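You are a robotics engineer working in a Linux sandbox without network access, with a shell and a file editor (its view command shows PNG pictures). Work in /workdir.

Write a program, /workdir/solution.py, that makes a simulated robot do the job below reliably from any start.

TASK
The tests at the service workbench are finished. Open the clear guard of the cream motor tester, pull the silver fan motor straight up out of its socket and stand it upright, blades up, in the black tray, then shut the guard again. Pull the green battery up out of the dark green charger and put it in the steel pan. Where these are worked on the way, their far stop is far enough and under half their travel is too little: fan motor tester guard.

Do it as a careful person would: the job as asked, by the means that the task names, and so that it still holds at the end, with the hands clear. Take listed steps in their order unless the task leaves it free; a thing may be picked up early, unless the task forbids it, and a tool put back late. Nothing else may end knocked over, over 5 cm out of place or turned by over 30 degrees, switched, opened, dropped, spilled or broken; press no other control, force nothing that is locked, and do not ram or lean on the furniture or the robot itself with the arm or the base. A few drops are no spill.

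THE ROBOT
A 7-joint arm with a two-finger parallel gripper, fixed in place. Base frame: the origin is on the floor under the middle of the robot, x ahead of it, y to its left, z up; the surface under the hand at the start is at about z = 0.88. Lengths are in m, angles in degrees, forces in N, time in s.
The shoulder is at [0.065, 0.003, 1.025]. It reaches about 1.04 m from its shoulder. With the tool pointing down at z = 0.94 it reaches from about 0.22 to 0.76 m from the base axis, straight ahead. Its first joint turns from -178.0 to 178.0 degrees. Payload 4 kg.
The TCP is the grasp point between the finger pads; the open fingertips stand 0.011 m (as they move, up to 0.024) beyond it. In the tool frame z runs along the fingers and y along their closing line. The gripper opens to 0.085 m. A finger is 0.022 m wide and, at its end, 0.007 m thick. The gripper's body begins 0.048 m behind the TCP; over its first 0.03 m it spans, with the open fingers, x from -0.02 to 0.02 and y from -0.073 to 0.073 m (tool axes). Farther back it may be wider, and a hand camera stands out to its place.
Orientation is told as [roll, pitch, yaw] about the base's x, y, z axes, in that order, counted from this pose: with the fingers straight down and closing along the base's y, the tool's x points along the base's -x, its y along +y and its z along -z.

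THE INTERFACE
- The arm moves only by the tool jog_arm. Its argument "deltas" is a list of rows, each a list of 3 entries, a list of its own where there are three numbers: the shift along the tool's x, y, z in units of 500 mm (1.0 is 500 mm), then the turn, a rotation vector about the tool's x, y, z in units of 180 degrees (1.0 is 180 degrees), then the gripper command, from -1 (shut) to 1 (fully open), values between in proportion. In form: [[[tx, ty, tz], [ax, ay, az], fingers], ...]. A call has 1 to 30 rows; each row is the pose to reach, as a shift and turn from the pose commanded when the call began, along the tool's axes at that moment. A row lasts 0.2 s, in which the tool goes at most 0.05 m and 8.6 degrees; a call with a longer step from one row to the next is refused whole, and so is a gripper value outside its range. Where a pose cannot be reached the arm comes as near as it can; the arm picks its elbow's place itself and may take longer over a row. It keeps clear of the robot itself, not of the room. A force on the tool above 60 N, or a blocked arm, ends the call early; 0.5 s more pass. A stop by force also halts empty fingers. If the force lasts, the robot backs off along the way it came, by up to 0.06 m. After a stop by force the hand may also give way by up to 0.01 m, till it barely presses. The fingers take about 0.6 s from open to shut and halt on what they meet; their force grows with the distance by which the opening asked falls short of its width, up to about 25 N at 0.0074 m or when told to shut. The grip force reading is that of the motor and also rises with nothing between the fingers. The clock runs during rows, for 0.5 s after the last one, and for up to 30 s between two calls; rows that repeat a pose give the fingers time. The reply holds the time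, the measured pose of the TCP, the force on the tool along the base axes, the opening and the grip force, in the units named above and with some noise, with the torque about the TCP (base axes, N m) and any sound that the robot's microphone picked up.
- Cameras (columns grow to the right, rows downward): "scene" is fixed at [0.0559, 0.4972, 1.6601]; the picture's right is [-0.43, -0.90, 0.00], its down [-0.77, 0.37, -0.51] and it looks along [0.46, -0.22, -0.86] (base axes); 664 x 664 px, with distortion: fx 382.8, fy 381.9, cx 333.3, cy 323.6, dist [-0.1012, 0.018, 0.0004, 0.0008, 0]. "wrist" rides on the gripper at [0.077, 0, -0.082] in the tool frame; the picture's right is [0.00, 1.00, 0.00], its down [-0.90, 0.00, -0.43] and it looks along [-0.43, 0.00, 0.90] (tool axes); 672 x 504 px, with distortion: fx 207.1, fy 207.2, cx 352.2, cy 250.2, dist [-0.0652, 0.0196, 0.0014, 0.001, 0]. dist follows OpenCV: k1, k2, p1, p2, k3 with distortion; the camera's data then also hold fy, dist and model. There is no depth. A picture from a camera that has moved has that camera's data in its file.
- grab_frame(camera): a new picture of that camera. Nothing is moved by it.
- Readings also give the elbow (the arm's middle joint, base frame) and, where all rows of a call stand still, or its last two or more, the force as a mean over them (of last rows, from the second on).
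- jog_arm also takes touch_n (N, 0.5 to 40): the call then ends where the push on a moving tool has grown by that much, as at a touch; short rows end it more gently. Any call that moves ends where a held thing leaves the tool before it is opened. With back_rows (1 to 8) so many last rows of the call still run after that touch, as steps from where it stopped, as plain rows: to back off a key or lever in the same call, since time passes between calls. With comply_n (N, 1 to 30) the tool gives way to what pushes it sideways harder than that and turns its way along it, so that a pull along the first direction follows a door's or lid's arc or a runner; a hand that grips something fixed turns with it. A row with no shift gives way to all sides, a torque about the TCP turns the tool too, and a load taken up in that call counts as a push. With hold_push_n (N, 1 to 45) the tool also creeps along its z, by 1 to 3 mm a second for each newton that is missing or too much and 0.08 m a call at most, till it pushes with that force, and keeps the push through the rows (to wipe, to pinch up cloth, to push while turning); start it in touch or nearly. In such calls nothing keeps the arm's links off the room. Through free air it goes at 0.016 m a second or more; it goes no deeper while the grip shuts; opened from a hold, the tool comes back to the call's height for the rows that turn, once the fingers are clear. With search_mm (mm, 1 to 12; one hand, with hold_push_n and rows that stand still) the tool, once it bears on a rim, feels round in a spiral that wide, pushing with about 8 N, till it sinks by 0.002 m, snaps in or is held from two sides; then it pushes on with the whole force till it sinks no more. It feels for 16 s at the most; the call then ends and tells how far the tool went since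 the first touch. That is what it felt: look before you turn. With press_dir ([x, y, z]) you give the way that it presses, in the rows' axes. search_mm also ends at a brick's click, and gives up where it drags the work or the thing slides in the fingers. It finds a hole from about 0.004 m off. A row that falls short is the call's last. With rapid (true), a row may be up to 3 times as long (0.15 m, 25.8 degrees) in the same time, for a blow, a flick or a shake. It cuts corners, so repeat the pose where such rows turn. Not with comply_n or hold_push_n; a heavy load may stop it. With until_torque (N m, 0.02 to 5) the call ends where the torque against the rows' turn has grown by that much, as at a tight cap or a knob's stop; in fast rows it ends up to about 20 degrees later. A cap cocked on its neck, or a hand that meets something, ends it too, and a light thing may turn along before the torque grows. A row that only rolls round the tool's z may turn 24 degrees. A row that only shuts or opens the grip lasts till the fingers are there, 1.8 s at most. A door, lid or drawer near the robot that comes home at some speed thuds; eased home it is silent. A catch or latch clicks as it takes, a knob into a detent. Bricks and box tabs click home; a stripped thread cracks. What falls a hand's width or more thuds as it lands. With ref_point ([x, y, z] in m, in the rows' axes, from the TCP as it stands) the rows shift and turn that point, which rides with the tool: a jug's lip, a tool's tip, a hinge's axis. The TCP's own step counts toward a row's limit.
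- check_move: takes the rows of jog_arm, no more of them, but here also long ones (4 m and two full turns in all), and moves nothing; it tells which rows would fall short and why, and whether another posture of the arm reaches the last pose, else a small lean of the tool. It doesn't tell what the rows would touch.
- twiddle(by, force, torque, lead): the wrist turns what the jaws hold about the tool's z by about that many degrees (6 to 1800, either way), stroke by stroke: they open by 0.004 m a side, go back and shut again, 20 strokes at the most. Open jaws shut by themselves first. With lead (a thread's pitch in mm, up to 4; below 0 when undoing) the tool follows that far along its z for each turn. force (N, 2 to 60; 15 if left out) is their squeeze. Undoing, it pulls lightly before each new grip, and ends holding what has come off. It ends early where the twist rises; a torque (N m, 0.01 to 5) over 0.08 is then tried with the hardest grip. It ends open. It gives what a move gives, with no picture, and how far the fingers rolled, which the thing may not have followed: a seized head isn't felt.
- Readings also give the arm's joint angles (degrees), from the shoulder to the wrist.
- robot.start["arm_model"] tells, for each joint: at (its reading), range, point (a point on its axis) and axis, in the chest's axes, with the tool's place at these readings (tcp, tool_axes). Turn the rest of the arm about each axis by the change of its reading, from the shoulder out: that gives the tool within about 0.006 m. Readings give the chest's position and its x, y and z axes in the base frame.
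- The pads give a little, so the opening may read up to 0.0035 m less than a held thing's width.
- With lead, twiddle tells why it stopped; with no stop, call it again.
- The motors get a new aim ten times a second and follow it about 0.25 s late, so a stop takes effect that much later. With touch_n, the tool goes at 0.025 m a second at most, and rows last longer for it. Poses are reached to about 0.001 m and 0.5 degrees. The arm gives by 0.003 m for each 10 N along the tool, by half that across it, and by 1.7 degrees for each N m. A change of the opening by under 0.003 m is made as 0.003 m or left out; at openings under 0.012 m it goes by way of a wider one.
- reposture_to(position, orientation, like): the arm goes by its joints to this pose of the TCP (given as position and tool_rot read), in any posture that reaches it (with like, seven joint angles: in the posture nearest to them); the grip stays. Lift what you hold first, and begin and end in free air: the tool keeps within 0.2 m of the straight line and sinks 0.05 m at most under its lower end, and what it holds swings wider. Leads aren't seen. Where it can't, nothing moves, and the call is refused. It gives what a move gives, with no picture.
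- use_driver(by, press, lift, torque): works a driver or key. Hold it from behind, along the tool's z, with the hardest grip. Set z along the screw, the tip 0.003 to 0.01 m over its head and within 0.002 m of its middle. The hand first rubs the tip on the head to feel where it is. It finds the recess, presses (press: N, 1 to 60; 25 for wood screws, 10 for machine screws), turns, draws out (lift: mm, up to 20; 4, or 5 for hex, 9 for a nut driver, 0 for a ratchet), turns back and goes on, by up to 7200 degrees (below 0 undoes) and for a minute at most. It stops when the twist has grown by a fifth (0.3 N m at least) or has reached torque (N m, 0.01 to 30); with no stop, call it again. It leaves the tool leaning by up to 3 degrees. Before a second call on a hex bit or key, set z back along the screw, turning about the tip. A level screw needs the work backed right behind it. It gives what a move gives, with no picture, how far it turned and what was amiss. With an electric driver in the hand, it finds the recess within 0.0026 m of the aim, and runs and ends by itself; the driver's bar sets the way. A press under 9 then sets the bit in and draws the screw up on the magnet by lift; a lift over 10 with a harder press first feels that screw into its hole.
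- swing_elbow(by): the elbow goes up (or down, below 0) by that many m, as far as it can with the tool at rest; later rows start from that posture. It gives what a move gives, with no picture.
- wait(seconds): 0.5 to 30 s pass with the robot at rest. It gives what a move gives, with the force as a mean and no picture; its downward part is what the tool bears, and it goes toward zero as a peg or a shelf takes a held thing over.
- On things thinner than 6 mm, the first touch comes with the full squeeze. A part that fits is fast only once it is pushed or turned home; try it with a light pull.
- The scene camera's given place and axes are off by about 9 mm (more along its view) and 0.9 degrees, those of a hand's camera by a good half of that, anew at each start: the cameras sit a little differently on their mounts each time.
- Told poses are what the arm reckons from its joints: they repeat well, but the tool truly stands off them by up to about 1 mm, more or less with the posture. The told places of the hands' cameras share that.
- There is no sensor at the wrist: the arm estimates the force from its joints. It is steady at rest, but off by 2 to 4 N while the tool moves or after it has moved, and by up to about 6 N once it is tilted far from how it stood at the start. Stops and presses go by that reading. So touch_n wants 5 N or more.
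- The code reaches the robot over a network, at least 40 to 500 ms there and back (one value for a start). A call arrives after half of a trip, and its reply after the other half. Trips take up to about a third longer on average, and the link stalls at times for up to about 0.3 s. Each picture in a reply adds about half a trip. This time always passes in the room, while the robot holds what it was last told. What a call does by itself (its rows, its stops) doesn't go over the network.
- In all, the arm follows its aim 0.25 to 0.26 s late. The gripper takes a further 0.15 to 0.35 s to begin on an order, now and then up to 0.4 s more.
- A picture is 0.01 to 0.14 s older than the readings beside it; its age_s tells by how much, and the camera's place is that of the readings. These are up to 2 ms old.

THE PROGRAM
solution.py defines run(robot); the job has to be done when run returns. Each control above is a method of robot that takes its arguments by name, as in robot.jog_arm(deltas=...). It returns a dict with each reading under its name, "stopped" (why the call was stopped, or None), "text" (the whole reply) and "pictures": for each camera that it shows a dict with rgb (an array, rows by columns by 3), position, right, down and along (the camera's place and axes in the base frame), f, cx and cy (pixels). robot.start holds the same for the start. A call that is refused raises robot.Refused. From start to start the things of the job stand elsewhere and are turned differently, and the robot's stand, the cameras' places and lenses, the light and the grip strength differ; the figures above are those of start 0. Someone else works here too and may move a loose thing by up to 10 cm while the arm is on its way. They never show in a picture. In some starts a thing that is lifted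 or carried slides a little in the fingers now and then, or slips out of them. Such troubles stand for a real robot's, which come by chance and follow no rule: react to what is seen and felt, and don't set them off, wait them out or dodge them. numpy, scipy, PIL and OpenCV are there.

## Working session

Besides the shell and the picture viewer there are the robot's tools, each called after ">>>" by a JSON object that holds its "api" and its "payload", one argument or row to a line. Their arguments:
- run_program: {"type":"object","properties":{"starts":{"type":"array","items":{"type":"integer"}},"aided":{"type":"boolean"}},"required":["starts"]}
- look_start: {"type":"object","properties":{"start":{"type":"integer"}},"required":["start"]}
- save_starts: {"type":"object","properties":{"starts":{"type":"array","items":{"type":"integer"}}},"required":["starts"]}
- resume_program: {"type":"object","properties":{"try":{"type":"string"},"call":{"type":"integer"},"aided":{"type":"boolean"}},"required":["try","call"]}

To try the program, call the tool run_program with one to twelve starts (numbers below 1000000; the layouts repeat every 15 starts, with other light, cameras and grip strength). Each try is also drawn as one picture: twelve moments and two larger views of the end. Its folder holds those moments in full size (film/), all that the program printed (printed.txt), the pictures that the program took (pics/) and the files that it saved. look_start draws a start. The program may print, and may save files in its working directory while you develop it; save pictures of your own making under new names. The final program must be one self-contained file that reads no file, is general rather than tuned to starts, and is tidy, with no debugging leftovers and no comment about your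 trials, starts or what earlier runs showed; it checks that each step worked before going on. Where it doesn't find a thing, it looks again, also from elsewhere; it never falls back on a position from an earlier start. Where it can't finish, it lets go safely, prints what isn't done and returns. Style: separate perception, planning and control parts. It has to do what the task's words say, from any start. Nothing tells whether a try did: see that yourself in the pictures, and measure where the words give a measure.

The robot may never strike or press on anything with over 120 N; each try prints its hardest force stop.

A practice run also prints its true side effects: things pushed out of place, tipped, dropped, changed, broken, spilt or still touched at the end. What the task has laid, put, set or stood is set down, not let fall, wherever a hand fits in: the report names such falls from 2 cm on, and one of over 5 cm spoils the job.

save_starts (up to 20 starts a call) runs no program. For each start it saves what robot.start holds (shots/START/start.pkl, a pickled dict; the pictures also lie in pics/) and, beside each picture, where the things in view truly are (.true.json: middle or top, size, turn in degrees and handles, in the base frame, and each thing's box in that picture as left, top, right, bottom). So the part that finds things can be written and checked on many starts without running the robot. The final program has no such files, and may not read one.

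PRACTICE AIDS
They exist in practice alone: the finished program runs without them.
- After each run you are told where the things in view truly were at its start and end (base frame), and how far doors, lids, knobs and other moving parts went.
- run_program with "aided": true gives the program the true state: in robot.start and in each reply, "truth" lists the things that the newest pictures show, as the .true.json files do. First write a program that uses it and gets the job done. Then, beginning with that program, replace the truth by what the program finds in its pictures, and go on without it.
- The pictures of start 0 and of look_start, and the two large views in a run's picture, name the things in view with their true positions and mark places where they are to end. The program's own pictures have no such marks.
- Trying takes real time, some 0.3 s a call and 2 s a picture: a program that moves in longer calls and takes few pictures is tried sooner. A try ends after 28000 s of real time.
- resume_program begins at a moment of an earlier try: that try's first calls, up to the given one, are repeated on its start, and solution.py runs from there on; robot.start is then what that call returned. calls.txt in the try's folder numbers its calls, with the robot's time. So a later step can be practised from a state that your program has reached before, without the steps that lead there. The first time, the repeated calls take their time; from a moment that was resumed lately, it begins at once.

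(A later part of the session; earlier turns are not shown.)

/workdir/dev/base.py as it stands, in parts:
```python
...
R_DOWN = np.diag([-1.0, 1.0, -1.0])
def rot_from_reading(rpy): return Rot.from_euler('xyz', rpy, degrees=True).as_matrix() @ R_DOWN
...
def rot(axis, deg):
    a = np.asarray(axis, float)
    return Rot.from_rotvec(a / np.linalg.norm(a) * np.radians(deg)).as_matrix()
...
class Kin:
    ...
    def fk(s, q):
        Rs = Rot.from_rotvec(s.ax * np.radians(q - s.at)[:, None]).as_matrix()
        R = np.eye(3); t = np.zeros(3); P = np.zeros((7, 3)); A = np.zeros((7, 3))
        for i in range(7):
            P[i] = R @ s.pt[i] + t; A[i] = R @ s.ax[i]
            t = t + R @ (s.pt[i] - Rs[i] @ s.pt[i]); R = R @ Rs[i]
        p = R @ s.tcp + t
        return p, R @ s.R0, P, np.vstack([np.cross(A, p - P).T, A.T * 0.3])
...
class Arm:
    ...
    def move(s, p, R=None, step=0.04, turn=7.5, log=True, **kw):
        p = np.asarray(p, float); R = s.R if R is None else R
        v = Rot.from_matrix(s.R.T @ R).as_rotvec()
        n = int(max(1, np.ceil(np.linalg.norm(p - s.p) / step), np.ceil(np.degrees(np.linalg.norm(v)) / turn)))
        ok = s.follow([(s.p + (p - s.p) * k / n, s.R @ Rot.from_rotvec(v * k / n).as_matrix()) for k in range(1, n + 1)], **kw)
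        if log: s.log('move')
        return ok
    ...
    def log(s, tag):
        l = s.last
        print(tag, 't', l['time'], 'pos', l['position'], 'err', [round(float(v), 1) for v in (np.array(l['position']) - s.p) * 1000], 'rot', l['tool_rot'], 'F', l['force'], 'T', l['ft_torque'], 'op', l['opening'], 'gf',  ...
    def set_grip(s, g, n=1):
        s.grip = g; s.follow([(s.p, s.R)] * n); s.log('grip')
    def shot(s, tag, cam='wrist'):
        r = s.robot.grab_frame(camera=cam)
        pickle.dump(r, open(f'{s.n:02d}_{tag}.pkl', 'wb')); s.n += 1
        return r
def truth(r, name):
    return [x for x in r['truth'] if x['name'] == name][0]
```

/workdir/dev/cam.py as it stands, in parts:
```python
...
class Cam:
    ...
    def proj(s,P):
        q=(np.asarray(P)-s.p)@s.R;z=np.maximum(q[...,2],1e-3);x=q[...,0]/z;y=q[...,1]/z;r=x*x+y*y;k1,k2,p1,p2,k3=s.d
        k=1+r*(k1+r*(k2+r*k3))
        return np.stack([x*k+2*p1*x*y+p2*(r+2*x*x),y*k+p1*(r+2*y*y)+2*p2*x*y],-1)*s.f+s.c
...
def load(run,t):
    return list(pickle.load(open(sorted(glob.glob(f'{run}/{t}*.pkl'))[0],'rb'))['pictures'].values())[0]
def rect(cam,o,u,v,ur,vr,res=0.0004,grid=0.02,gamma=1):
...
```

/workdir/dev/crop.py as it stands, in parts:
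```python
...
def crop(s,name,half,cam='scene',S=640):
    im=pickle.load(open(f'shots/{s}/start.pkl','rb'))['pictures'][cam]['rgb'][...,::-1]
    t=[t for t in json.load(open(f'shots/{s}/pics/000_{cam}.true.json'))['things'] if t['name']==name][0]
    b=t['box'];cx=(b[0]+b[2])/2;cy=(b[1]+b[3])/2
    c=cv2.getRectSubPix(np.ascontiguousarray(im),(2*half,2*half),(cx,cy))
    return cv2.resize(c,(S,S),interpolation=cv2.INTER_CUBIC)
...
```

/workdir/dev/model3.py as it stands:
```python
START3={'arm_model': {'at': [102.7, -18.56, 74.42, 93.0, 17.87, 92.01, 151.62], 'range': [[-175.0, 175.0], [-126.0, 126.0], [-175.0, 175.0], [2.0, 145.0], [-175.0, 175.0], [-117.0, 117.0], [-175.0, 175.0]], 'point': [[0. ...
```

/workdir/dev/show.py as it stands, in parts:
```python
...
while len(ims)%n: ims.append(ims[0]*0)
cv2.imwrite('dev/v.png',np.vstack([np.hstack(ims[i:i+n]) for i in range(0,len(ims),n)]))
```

>>> {"api": "resume_program", "payload": {
  "try": "004_start3",
  "call": 32,
  "aided": true
}}

```text
start 3: the program ran to its end; ended at 100 s after 37 calls; force stops 0; side effects: none; picture: runs/007_start3/film.png
truly, at the start (base frame, m): fan motor tester guard middle [0.57, 0.46, 1.0], turned to -0.0 degrees (shut 0.0, open 95.0); fan motor middle [0.575, 0.46, 0.959], turned -90.0 degrees; tray top [0.294, 0.554, 0.884], turned 99.0 degrees; tool battery middle [0.7, 0.105, 0.94], turned -90.0 degrees; red pan top [0.446, 0.11, 0.884], turned 172.0 degrees; drip pan middle [0.446, 0.11, 0.907], turned 172.0 degrees; temperature logger middle [0.315, -0.103, 0.891], turned -87.0 degrees; temperature logger middle [0.315, -0.163, 0.891], turned -87.0 degrees; temperature logger middle [0.315, -0.223, 0.891], turned -85.0 degrees; battery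 charger power switch middle [0.655, -0.045, 0.921], turned to -7.0 degrees (shut -7.0, open 7.0); fan motor tester power switch middle [0.405, 0.36, 0.936], turned to -7.0 degrees (shut -7.0, open 7.0); temperature logger middle [0.315, -0.283, 0.891], turned -92.0 degrees; fan motor tester test key middle [0.405, 0.42, 0.934], slid to -0.0 (shut 0.0, open 0.003)
truly, at the end (base frame, m): fan motor tester guard middle [0.71, 0.46, 1.089], turned to 94.8 degrees (shut 0.0, open 95.0); fan motor middle [0.575, 0.46, 0.959], turned -90.0 degrees; tray top [0.294, 0.554, 0.884], turned 99.0 degrees; tool battery middle [0.7, 0.105, 0.94], turned -90.0 degrees; fan motor blades middle [0.574, 0.46, 0.996], turned to 0.1 degrees (shut 0.0, open 360.0); fan motor tester test key middle [0.405, 0.42, 0.934], slid to -0.0 (shut 0.0, open 0.003); fan motor tester power switch middle [0.405, 0.36, 0.936], turned to -7.0 degrees (shut -7.0, open 7.0); motor capacitor middle [0.715, 0.646, 0.92], turned -88.0 degrees; motor capacitor middle [0.712, 0.697, 0.92], turned -85.0 degrees; deli tray middle [0.294, 0.554, 0.9], turned 99.0 degrees; filter drier middle [0.813, 0.6, 0.904], turned -86.0 degrees; motor capacitor middle [0.717, 0.754, 0.92], turned -88.0 degrees; filter drier middle [0.818, 0.67, 0.904], turned -96.0 degrees; flaring tool screw middle [0.345, 0.78, 1.023], turned to 0.0 degrees (shut 0.0, open 720.0); motor capacitor middle [0.717, 0.798, 0.92], turned -97.0 degrees; filter drier middle [0.814, 0.748, 0.904], turned -91.0 degrees
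truly, parts that move: fan motor tester guard turns from 0 (shut) to 95 (open) degrees: -0 at the start, -0 to 94.8 on the way, 94.8 at the end; battery charger power switch turns from -7 (shut) to 7 (open) degrees: -7 at the start, -7 to -7 on the way, -7 at the end; fan motor tester power switch turns from -7 (shut) to 7 (open) degrees: -7 at the start, -7 to -7 on the way, -7 at the end; fan motor tester test key slides from 0 (shut) to 3 (open) mm: -0 at the start, -0 to -0 on the way, -0 at the end; fan motor blades turns from 0 (shut) to 360 (open) degrees: 0 at the start, -0.3 to 0.1 on the way, 0.1 at the end; flaring tool screw turns from 0 (shut) to 720 (open) degrees: 0 at the start, 0 to 0 on the way, 0 at the end
move t 42.3 pos [0.4947, 0.43, 1.1998] err [-0.3, -0.0, -0.2] rot [52.9, 15.8, -70.3] F [-1.5, -0.8, 2.4] T [-0.23, 0.27, 0.02] op 0.0853 gf 0.1 q [39.5, 9.3, -16.6, 92.2, 41.6, 33.4, 21.3]
move t 45.5 pos [0.5451, 0.4603, 1.0597] err [0.1, 0.3, -0.3] rot [0.4, -10.0, -0.2] F [-0.1, -0.3, 0.4] T [-0.12, -0.07, 0.08] op 0.0853 gf 0.1 q [39.3, 53.1, -36.7, 26.1, 37.6, 98.8, 126.5]
grip t 47.7 pos [0.5446, 0.4601, 1.0598] err [-0.4, 0.1, -0.2] rot [0.1, -9.9, -0.1] F [-0.9, -0.3, 0.1] T [0.04, -0.05, -0.1] op 0.0 gf 26.6 q [39.6, 53.3, -36.4, 25.4, 37.7, 99.4, 126.7]
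STOPPED stopped in row 10: the force on the tool changed by as much as was ask
(0, -0.03) False [-0.     -0.0298  1.0054] [-0.2, -0.4, 1.7]
STOPPED stopped in row 9: the force on the tool changed by as much as was aske
(0, -0.06) False [ 4.0000e-04 -6.0000e-02  1.0053e+00] [-1.0, 0.6, 2.9]
STOPPED stopped in row 12: the force on the tool changed by as much as was ask
(0, -0.069) False [-2.000e-04 -6.900e-02  9.988e-01] [-1.4, -0.3, 2.1]
(0, -0.076) True [ 3.000e-04 -7.620e-02  9.835e-01] [-0.5, 1.0, 1.2]
STOPPED stopped in row 10: the force on the tool changed by as much as was ask
(-0.035, -0.048) False [-0.0354 -0.0477  1.0044] [0.7, -0.5, 2.4]
(-0.052, -0.055) True [-0.0509 -0.0545  0.9837] [0.7, -0.2, 1.1]
(-0.062, -0.062) True [-0.0606 -0.0619  0.9834] [-0.6, -0.9, 1.7]
STOPPED stopped in row 11: the force on the tool changed by as much as was ask
(-0.06, 0.02) False [-0.0591  0.0205  1.003 ] [0.1, 0.7, 0.7]
STOPPED stopped in row 12: the force on the tool changed by as much as was ask
(-0.07, -0.02) False [-0.0701 -0.021   1.0012] [-1.6, -0.2, 0.9]
(-0.08, -0.02) True [-0.0797 -0.0198  0.9836] [0.3, -0.3, 1.5]
STOPPED stopped in row 9: the force on the tool changed by as much as was aske
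(-0.02, 0.02) False [-0.0201  0.0204  1.0051] [-0.3, -1.1, 2.7]
{'name': 'fan motor blades', 'centre': [0.574, 0.46, 0.996], 'moves': 'turns', 'axis': [-0.01, 0.0, 1.0], 'pivot': [0.574, 0.46, 0.99], 'now': 0.1, 'shut_open': [0.0, 360.0]}
```

```bash
cd /workdir; cat > dev/e3.py <<'E'
def run(robot):
    a = Arm(robot); a.grip = 1
    m = np.array([0.575, 0.46, 0.0]); F = np.eye(3)
    a.move(m + [-0.1, -0.03, 1.2])
    Rm = lambda phi: rot(Y, -phi) @ rot(Z, 180) @ R_DOWN
    a.move(m + [-0.1, 0, 1.05], Rm(60))
    for phi, z in [(50, 0.958), (55, 0.958), (60, 0.962), (60, 0.958), (65, 0.962), (65, 0.958), (70, 0.962), (60, 0.958)]:
        R = Rm(phi)
        a.move(m + [-0.075, 0, 0.98], R, log=False)
        ok = a.move(m + [-0.06, 0, z], R, touch_n=7, step=0.004, log=False)
        if ok: ok = a.move(m + [-0.005, 0, z], R, touch_n=6, step=0.002, log=False)
        print(phi, z, ok, (np.array(a.last['position']) - m).round(4), a.last['force'], a.last['ft_torque'], a.last['joint angles'])
        p = a.p.copy()
        a.move(a.p + [-0.025, 0, 0.003], R, log=False)
    a.move(p + [-0.002, 0, 0], step=0.01)
    a.shot('pre'); a.shot('s', 'scene')
    a.set_grip(-1)
    r = a.shot('grip'); print(truth(r, 'fan motor'))
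    for k in range(10):
        a.move(a.p + [0, 0, 0.002]);
    a.move(a.p + [0, 0, 0.03], step=0.01)
    r = a.shot('up'); print(truth(r, 'fan motor')); a.shot('s', 'scene')
    a.last = robot.wait(seconds=5); a.log('wait')
    r = a.shot('up'); print(truth(r, 'fan motor'))
E
cat dev/model3.py dev/base.py dev/e3.py > solution.py
```

```text
(no output)
```

>>> {"api": "resume_program", "payload": {
  "try": "004_start3",
  "call": 32,
  "aided": true
}}

```text
start 3: the program ran to its end; ended at 137 s after 54 calls; force stops 0; side effects: motor is still touched; picture: runs/008_start3/film.png
truly, at the start (base frame, m): fan motor tester guard middle [0.57, 0.46, 1.0], turned to -0.0 degrees (shut 0.0, open 95.0); fan motor middle [0.575, 0.46, 0.959], turned -90.0 degrees; tray top [0.294, 0.554, 0.884], turned 99.0 degrees; tool battery middle [0.7, 0.105, 0.94], turned -90.0 degrees; red pan top [0.446, 0.11, 0.884], turned 172.0 degrees; drip pan middle [0.446, 0.11, 0.907], turned 172.0 degrees; temperature logger middle [0.315, -0.103, 0.891], turned -87.0 degrees; temperature logger middle [0.315, -0.163, 0.891], turned -87.0 degrees; temperature logger middle [0.315, -0.223, 0.891], turned -85.0 degrees; battery charger power switch middle [0.655, -0.045, 0.921], turned to -7.0 degrees (shut -7.0, open 7.0); fan motor tester power switch middle [0.405, 0.36, 0.936], turned to -7.0 degrees (shut -7.0, open 7.0); temperature logger middle [0.315, -0.283, 0.891], turned -92.0 degrees; fan motor tester test key middle [0.405, 0.42, 0.934], slid to -0.0 (shut 0.0, open 0.003)
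truly, at the end (base frame, m): fan motor tester guard middle [0.71, 0.46, 1.089], turned to 94.8 degrees (shut 0.0, open 95.0); fan motor middle [0.581, 0.46, 1.008], turned -90.0 degrees; tray top [0.294, 0.554, 0.884], turned 99.0 degrees; tool battery middle [0.7, 0.105, 0.94], turned -90.0 degrees; red pan top [0.446, 0.11, 0.884], turned 172.0 degrees; fan motor blades middle [0.581, 0.46, 1.045], turned to -3.0 degrees (shut 0.0, open 360.0); fan motor tester power switch middle [0.405, 0.36, 0.936], turned to -7.0 degrees (shut -7.0, open 7.0); motor capacitor middle [0.715, 0.646, 0.92], turned -88.0 degrees; deli tray middle [0.294, 0.554, 0.9], turned 99.0 degrees; motor capacitor middle [0.712, 0.697, 0.92], turned -85.0 degrees; filter drier middle [0.813, 0.6, 0.904], turned -86.0 degrees; motor capacitor middle [0.717, 0.754, 0.92], turned -88.0 degrees; filter drier middle [0.818, 0.67, 0.904], turned -96.0 degrees; flaring tool screw middle [0.345, 0.78, 1.023], turned to 0.0 degrees (shut 0.0, open 720.0); drip pan middle [0.446, 0.11, 0.907], turned 172.0 degrees; motor capacitor middle [0.717, 0.798, 0.92], turned -97.0 degrees
truly, parts that move: fan motor tester guard turns from 0 (shut) to 95 (open) degrees: -0 at the start, -0 to 94.8 on the way, 94.8 at the end; battery charger power switch turns from -7 (shut) to 7 (open) degrees: -7 at the start, -7 to -7 on the way, -7 at the end; fan motor tester power switch turns from -7 (shut) to 7 (open) degrees: -7 at the start, -7 to -7 on the way, -7 at the end; fan motor tester test key slides from 0 (shut) to 3 (open) mm: -0 at the start, -0 to -0 on the way, -0 at the end; fan motor blades turns from 0 (shut) to 360 (open) degrees: 0 at the start, -7.6 to 0 on the way, -3 at the end; flaring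 tool screw turns from 0 (shut) to 720 (open) degrees: 0 at the start, 0 to 0 on the way, 0 at the end
-0.1, 0.4, 0.67] op 0.0741 gf 33.8 q [78.1, 44.3, 23.2, 91.7, 70.4, 39.1, -120.4]
move t 124.0 pos [0.5514, 0.4601, 0.9592] err [-0.9, -0.8, -3.0] rot [0.0, 59.7, 179.6] F [-2.6, -1.8, -3.9] T [0.03, 0.52, 0.5] op 0.0741 gf 33.6 q [77.8, 44.1, 22.8, 91.5, 69.8, 39.3, -119.6]
move t 124.7 pos [0.5518, 0.4596, 0.9604] err [-0.5, -1.3, -3.8] rot [0.7, 59.4, -179.6] F [-3.0, -1.7, -6.4] T [-0.13, 0.73, 0.4] op 0.0741 gf 34.0 q [77.5, 43.8, 22.5, 91.4, 69.4, 39.3, -118.6]
move t 125.5 pos [0.5518, 0.4594, 0.9633] err [-0.5, -1.5, -2.9] rot [0.5, 59.4, -179.7] F [-3.0, -1.6, -6.8] T [-0.03, 0.85, 0.36] op 0.0741 gf 33.2 q [77.4, 43.5, 22.4, 91.3, 69.2, 39.4, -118.2]
move t 126.2 pos [0.5519, 0.4599, 0.9651] err [-0.4, -1.0, -3.1] rot [0.5, 59.4, -179.8] F [-3.2, -1.7, -6.8] T [0.07, 0.66, 0.39] op 0.0741 gf 33.3 q [77.3, 43.4, 22.2, 91.1, 68.9, 39.7, -117.7]
move t 127.0 pos [0.5519, 0.4596, 0.9672] err [-0.4, -1.3, -3.0] rot [0.5, 59.4, -179.8] F [-2.9, -1.6, -6.4] T [0.04, 0.79, 0.41] op 0.0741 gf 34.1 q [77.3, 43.2, 22.2, 91.1, 68.8, 39.8, -117.4]
move t 127.7 pos [0.5521, 0.4595, 0.9685] err [-0.2, -1.4, -3.7] rot [0.5, 59.4, -179.8] F [-2.7, -1.2, -6.3] T [-0.04, 0.85, 0.4] op 0.0741 gf 33.8 q [77.2, 43.0, 22.1, 91.0, 68.7, 39.8, -117.1]
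move t 128.5 pos [0.5533, 0.4599, 0.9728] err [1.0, -1.0, -1.4] rot [0.2, 59.7, 179.7] F [0.9, -1.2, -5.5] T [0.0, 0.67, 0.36] op 0.0741 gf 33.7 q [77.3, 42.9, 22.2, 90.7, 68.6, 40.2, -116.9]
move t 129.2 pos [0.5521, 0.4597, 0.9741] err [-0.2, -1.2, -2.1] rot [0.3, 59.7, 179.9] F [0.7, -1.8, -5.2] T [0.09, 0.9, 0.21] op 0.0741 gf 33.7 q [77.3, 42.7, 22.1, 90.7, 68.5, 40.3, -116.7]
move t 130.0 pos [0.5524, 0.4598, 0.9765] err [0.1, -1.1, -1.7] rot [0.3, 59.7, 179.8] F [0.8, -1.8, -5.0] T [0.11, 0.81, 0.29] op 0.0741 gf 33.9 q [77.3, 42.4, 22.1, 90.6, 68.3, 40.5, -116.3]
move t 131.1 pos [0.5525, 0.46, 1.0078] err [0.2, -0.9, -0.4] rot [0.5, 59.8, -179.9] F [0.0, -2.3, -5.4] T [0.01, 0.74, 0.43] op 0.0741 gf 33.4 q [76.6, 39.6, 20.8, 88.9, 65.9, 42.9, -110.9]
{'name': 'fan motor', 'centre': [0.581, 0.46, 1.008], 'size': [0.074, 0.074, 0.058], 'yaw': -90.0, 'tilt': 1, 'foot_top_z': [0.978, 1.037]}
wait t 136.8 pos [0.5524, 0.4599, 1.0076] err [0.1, -1.0, -0.6] rot [0.5, 59.8, -179.9] F [0.0, -2.0, -5.7] T [0.0, 0.69, 0.41] op 0.0741 gf 34.3 q [76.6, 39.6, 20.8, 89.0, 65.9, 42.8, -111.0]
{'name': 'fan motor', 'centre': [0.581, 0.46, 1.008], 'size': [0.074, 0.074, 0.058], 'yaw': -90.0, 'tilt': 1, 'foot_top_z': [0.978, 1.037]}
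```

```bash
cd /workdir; grep -v STOPPED runs/008_start3/printed.txt | sed -n 3,14p | cut -c1-200; python3 - <<'E'
import sys;sys.path.insert(0,'dev')
from cam import *
r='runs/008_start3';a=[]
for t,h in (('00',500),('03',500),('04',220)):
    c=Cam(load(r,t));u=c.proj([0.53,0.46,1.0]) if h<300 else (350,250)
    im=cv2.resize(cv2.getRectSubPix(np.ascontiguousarray(c.rgb[...,::-1]),(h,h),tuple(u)),(560,560),interpolation=cv2.INTER_CUBIC)
    cv2.putText(im,t,(10,30),0,1,(0,0,255),2);a.append((255*(im/255.)**0.75).astype('uint8'))
cv2.imwrite('dev/v.png',np.hstack(a))
E
```

```text
50 0.958 False [-0.0276  0.0011  0.958 ] [-0.4, -0.8, 0.4] [0.01, 0.42, 0.21] [70.2, 40.8, 14.6, 86.8, 56.9, 40.7, -102.1]
55 0.958 False [-2.440e-02 -3.000e-04  9.582e-01] [-1.1, -0.1, 1.3] [-0.09, 0.27, 0.15] [74.2, 42.1, 19.3, 89.7, 63.4, 38.7, -111.0]
60 0.962 False [-2.160e-02  2.000e-04  9.618e-01] [-0.3, -2.7, 1.7] [0.0, 0.34, 0.46] [77.8, 44.1, 23.2, 91.2, 69.2, 39.0, -118.3]
60 0.958 False [-2.100e-02  3.000e-04  9.574e-01] [-0.5, -2.1, 0.6] [0.05, 0.29, 0.33] [78.5, 44.6, 24.2, 92.1, 71.1, 37.9, -121.3]
65 0.962 False [-1.820e-02 -4.000e-04  9.618e-01] [-0.6, -2.8, 1.5] [-0.09, 0.62, 0.56] [81.4, 46.7, 27.5, 93.6, 76.9, 38.7, -129.1]
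65 0.958 False [-1.780e-02 -5.000e-04  9.577e-01] [-0.3, -2.7, 1.0] [0.07, 0.36, 0.48] [81.3, 47.2, 27.4, 93.7, 77.5, 38.7, -130.0]
70 0.962 False [-1.560e-02  4.000e-04  9.624e-01] [-0.6, -1.8, 1.9] [-0.01, 0.66, 0.24] [83.5, 49.7, 29.6, 94.2, 81.8, 41.1, -136.4]
60 0.958 False [-2.070e-02  9.000e-04  9.582e-01] [-0.2, -1.3, 0.9] [0.1, 0.42, 0.29] [77.9, 44.2, 23.5, 92.2, 71.5, 37.7, -121.2]
move t 120.5 pos [0.5525, 0.4596, 0.9581] err [0.2, -1.3, -0.1] rot [0.3, 60.0, 179.7] F [0.1, -1.5, 1.6] T [-0.08, 0.4, 0.3] op 0.0853 gf 0.0 q [77.9, 44.5, 23.0, 91.4, 70.0, 39.3, -120.0]
grip t 122.3 pos [0.5513, 0.4607, 0.9587] err [-1.0, -0.2, 0.5] rot [-0.1, 60.0, 179.7] F [-2.0, 0.3, 3.1] T [0.02, 0.43, 0.67] op 0.0741 gf 33.7 q [78.1, 44.3, 23.1, 91.7, 70.3, 39.1, -120.4]
{'name': 'fan motor', 'centre': [0.58, 0.461, 0.959], 'size': [0.074, 0.074, 0.058], 'yaw': -90.0, 'tilt': 1, 'foot_top_z': [0.93, 0.989]}
move t 123.2 pos [0.5513, 0.4604, 0.9588] err [-1.0, -0.5, -1.4] rot [-0.1, 60.0, 179.6] F [-2.2, -0.3, -0.4] T [-0.1, 0.4, 0.67] op 0.0741 gf 33.8 q [78.1, 44.3, 23.2, 91.7, 70.4, 39.1, -120.4]
```

View /workdir/dev/v.png

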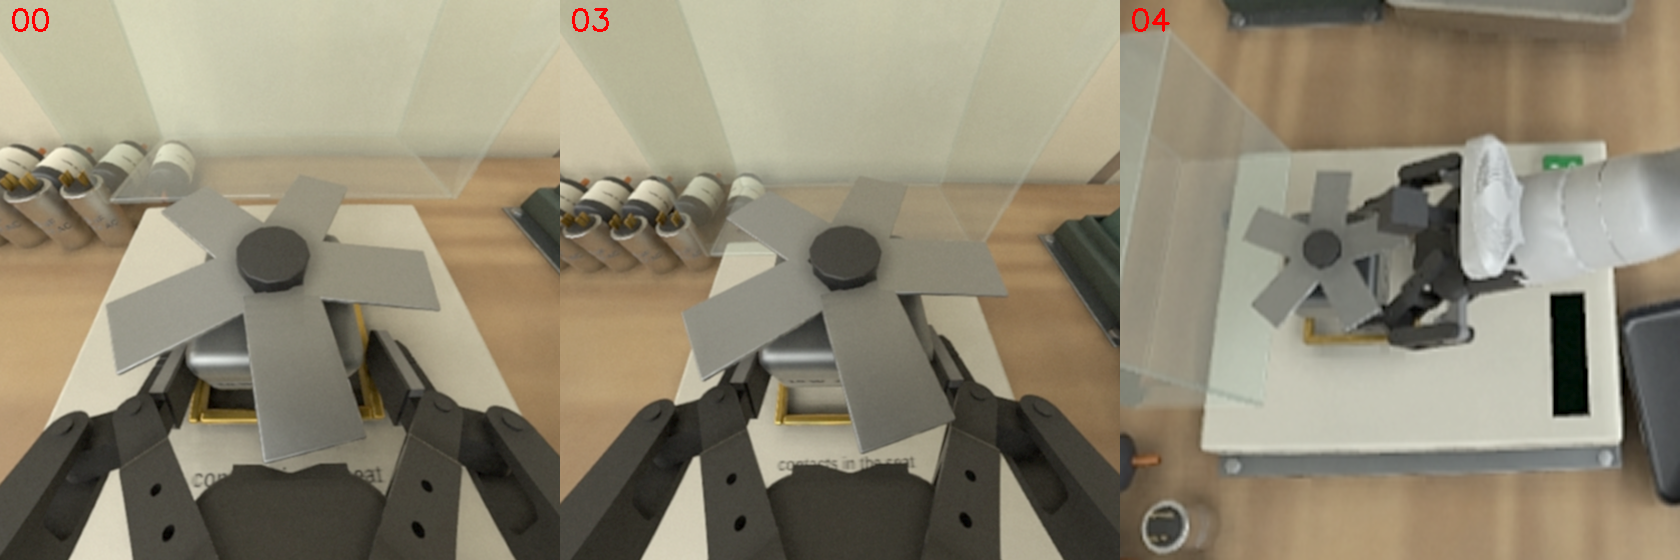

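```bash
cd /workdir; python3 - <<'E'
import sys;sys.path.insert(0,'dev')
from cam import *
a=[]
for s in (0,3,13,8,2,9,12,14):
    d=pickle.load(open(f'shots/{s}/start.pkl','rb'));c=Cam(d['pictures']['scene'])
    im=rect(c,[0,0,0.74],[1,0,0],[0,1,0],(-.25,.25),(-.25,.25),res=0.0011,grid=0.05,gamma=.55)
    cv2.putText(im,str(s),(30,40),0,1,(0,0,255),2);a.append(im)
cv2.imwrite('dev/v.png',np.vstack([np.hstack(a[:4]),np.hstack(a[4:])]))
E
```

```text
(no output)
```

View /workdir/dev/v.png

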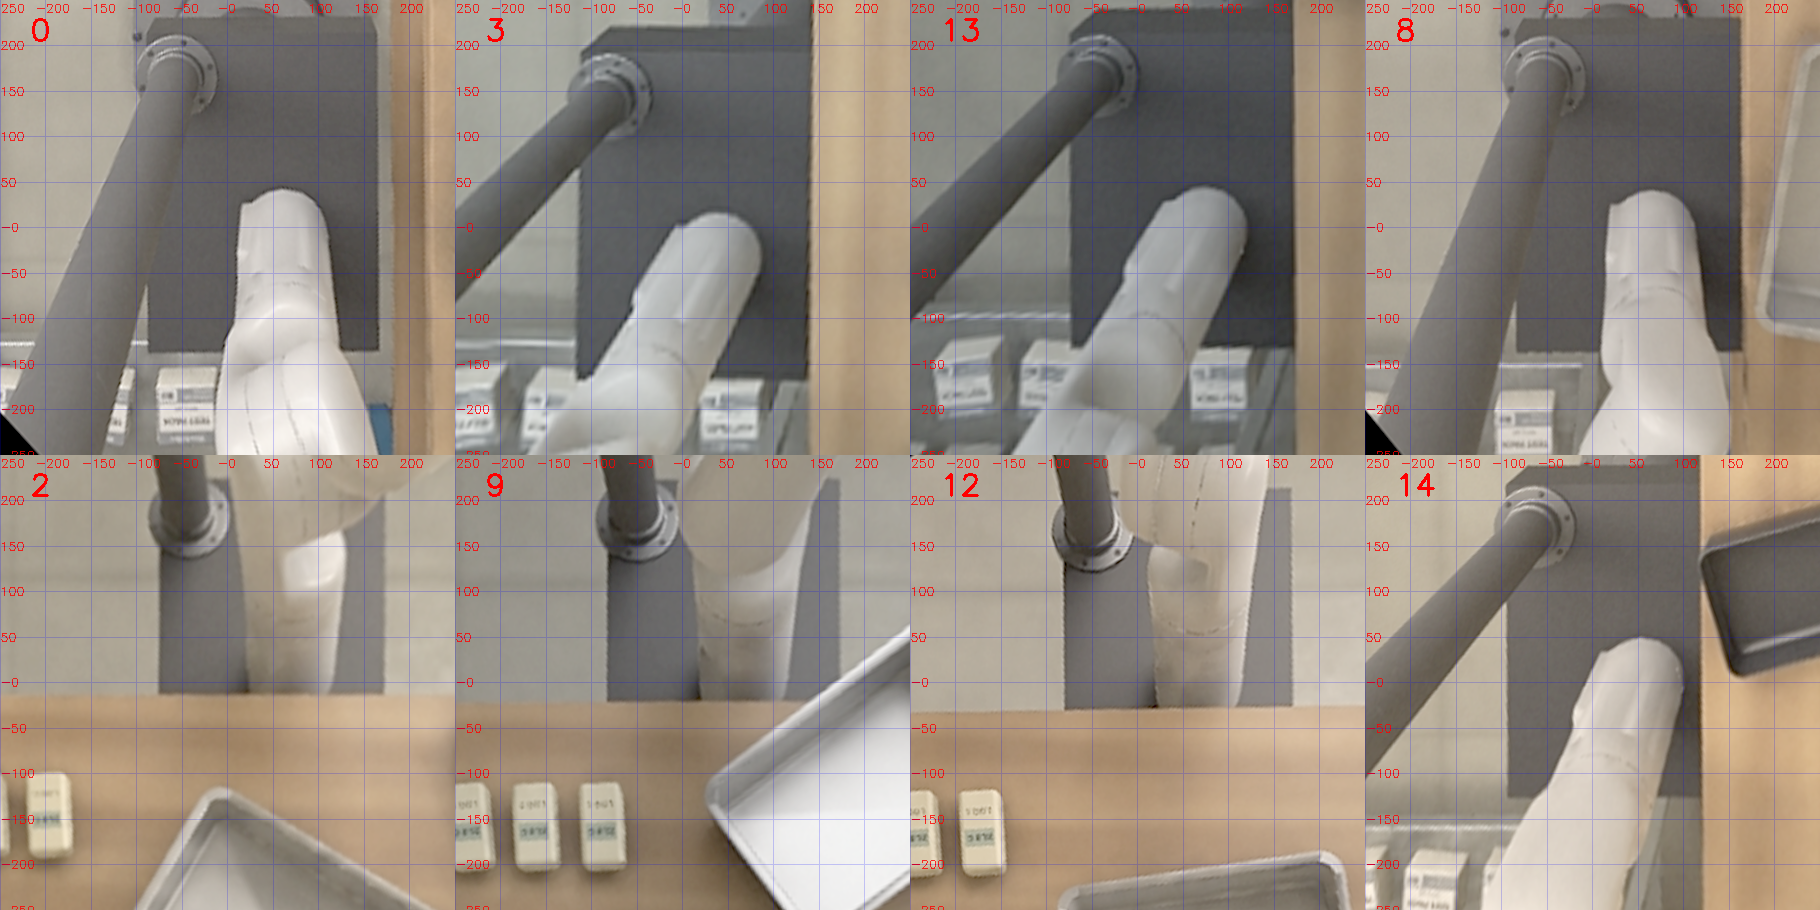

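```bash
cd /workdir; cat > dev/iktest.py <<'E'
import sys,re,ast;sys.path.insert(0,'dev')
from base import *
from model3 import START3
k=Kin(START3)
def parse(f):
    out=[]
    for l in open(f):
        m=re.match(r'(?:\d+ )?move t \S+ pos (\[.*?\]) err .* rot (\[.*?\]) F .* q (\[.*?\])',l)
        if m: out.append([np.array(ast.literal_eval(x)) for x in m.groups()])
    return out
def sim(q,p0,R0,p1,R1,w,W,pull=0):
    v=Rot.from_matrix(R0.T@R1).as_rotvec();q=q.copy()
    for t in np.linspace(0,1,30):
        p=p0+(p1-p0)*t;R=R0@Rot.from_rotvec(v*t).as_matrix()
        for _ in range(3):
            pp,RR,P,J=k.fk(q);e=np.r_[p-pp,0.3*Rot.from_matrix(R@RR.T).as_rotvec()]
            q=q+np.degrees(W*(J.T@np.linalg.solve((J*W)@J.T+1e-5*np.eye(6),e)))
    return q
L=parse('runs/005_start3/printed.txt')
for a,b in zip(L,L[1:]):
    q=sim(a[2],a[0],rot_from_reading(a[1]),b[0],rot_from_reading(b[1]),.3,np.ones(7))
    print((b[2]-a[2]).round(0),(q-b[2]).round(1), (k.fk(b[2])[0]-b[0]).round(4))
E
python3 dev/iktest.py
```

```text
[  8.  33. -12. -60.  -2.  65. 100.] [-0.1 -0.1 -0.1  0.3  0.1 -0.1 -0. ] [-0.0002  0.0004  0.    ]
[ -7.   7.   1.   8.  -0. -15.   0.] [-0.2 -0.1 -0.6  0.2  0.4 -0.1 -0.2] [ 0.0007 -0.0004 -0.0006]
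[  4. -12.   1.  31.   9. -16. -22.] [ 0.8 -0.3  1.7  0.1 -1.1 -0.6  0.6] [ 0.0004 -0.0003  0.0004]
[ 10.  -1.   9.  16.  18.  -8. -24.] [-0.1  0.1 -0.2 -0.1  0.1  0.2 -0.1] [-0.0005  0.0002 -0.0002]
[ -9.  -0.  -8. -15. -19.  10.  23.] [-0.1  0.  -0.2 -0.1  0.1  0.1 -0. ] [-0.0002 -0.0001 -0.0004]
[-29.  -8. -15.  22.  -4. -26.  35.] [ 1.  -0.4  1.7  0.1 -1.2 -0.6  0.8] [0.0002 0.0001 0.0007]
[ 22.  -7.  30.  23.  60. -26. -68.] [-4.1  0.6 -5.4 -0.2 -0.7  2.1  1.5] [0.0001 0.0002 0.0003]
[-10.   3. -18. -24. -64.  30.  58.] [-0.2  0.  -0.2  0.1  0.1 -0.1 -0. ] [-0.0003  0.0006  0.0006]
[ 19.  -5.  29.  17.   2. -30. -89.] [ 0.7 -0.   0.9  0.  -0.7 -0.1  0.6] [-0.0001  0.0001 -0.    ]
[ 18.   1.  23.   0. -25.  -3. -67.] [ 0.3  0.   0.3  0.  -0.5  0.   0.5] [ 0.0008 -0.0002  0.0004]
[-10.  -3. -10. -24. -11.  35.  14.] [ 1.  -0.   1.3  0.1 -0.6 -0.   0.5] [ 0.0002  0.0002 -0.    ]
```

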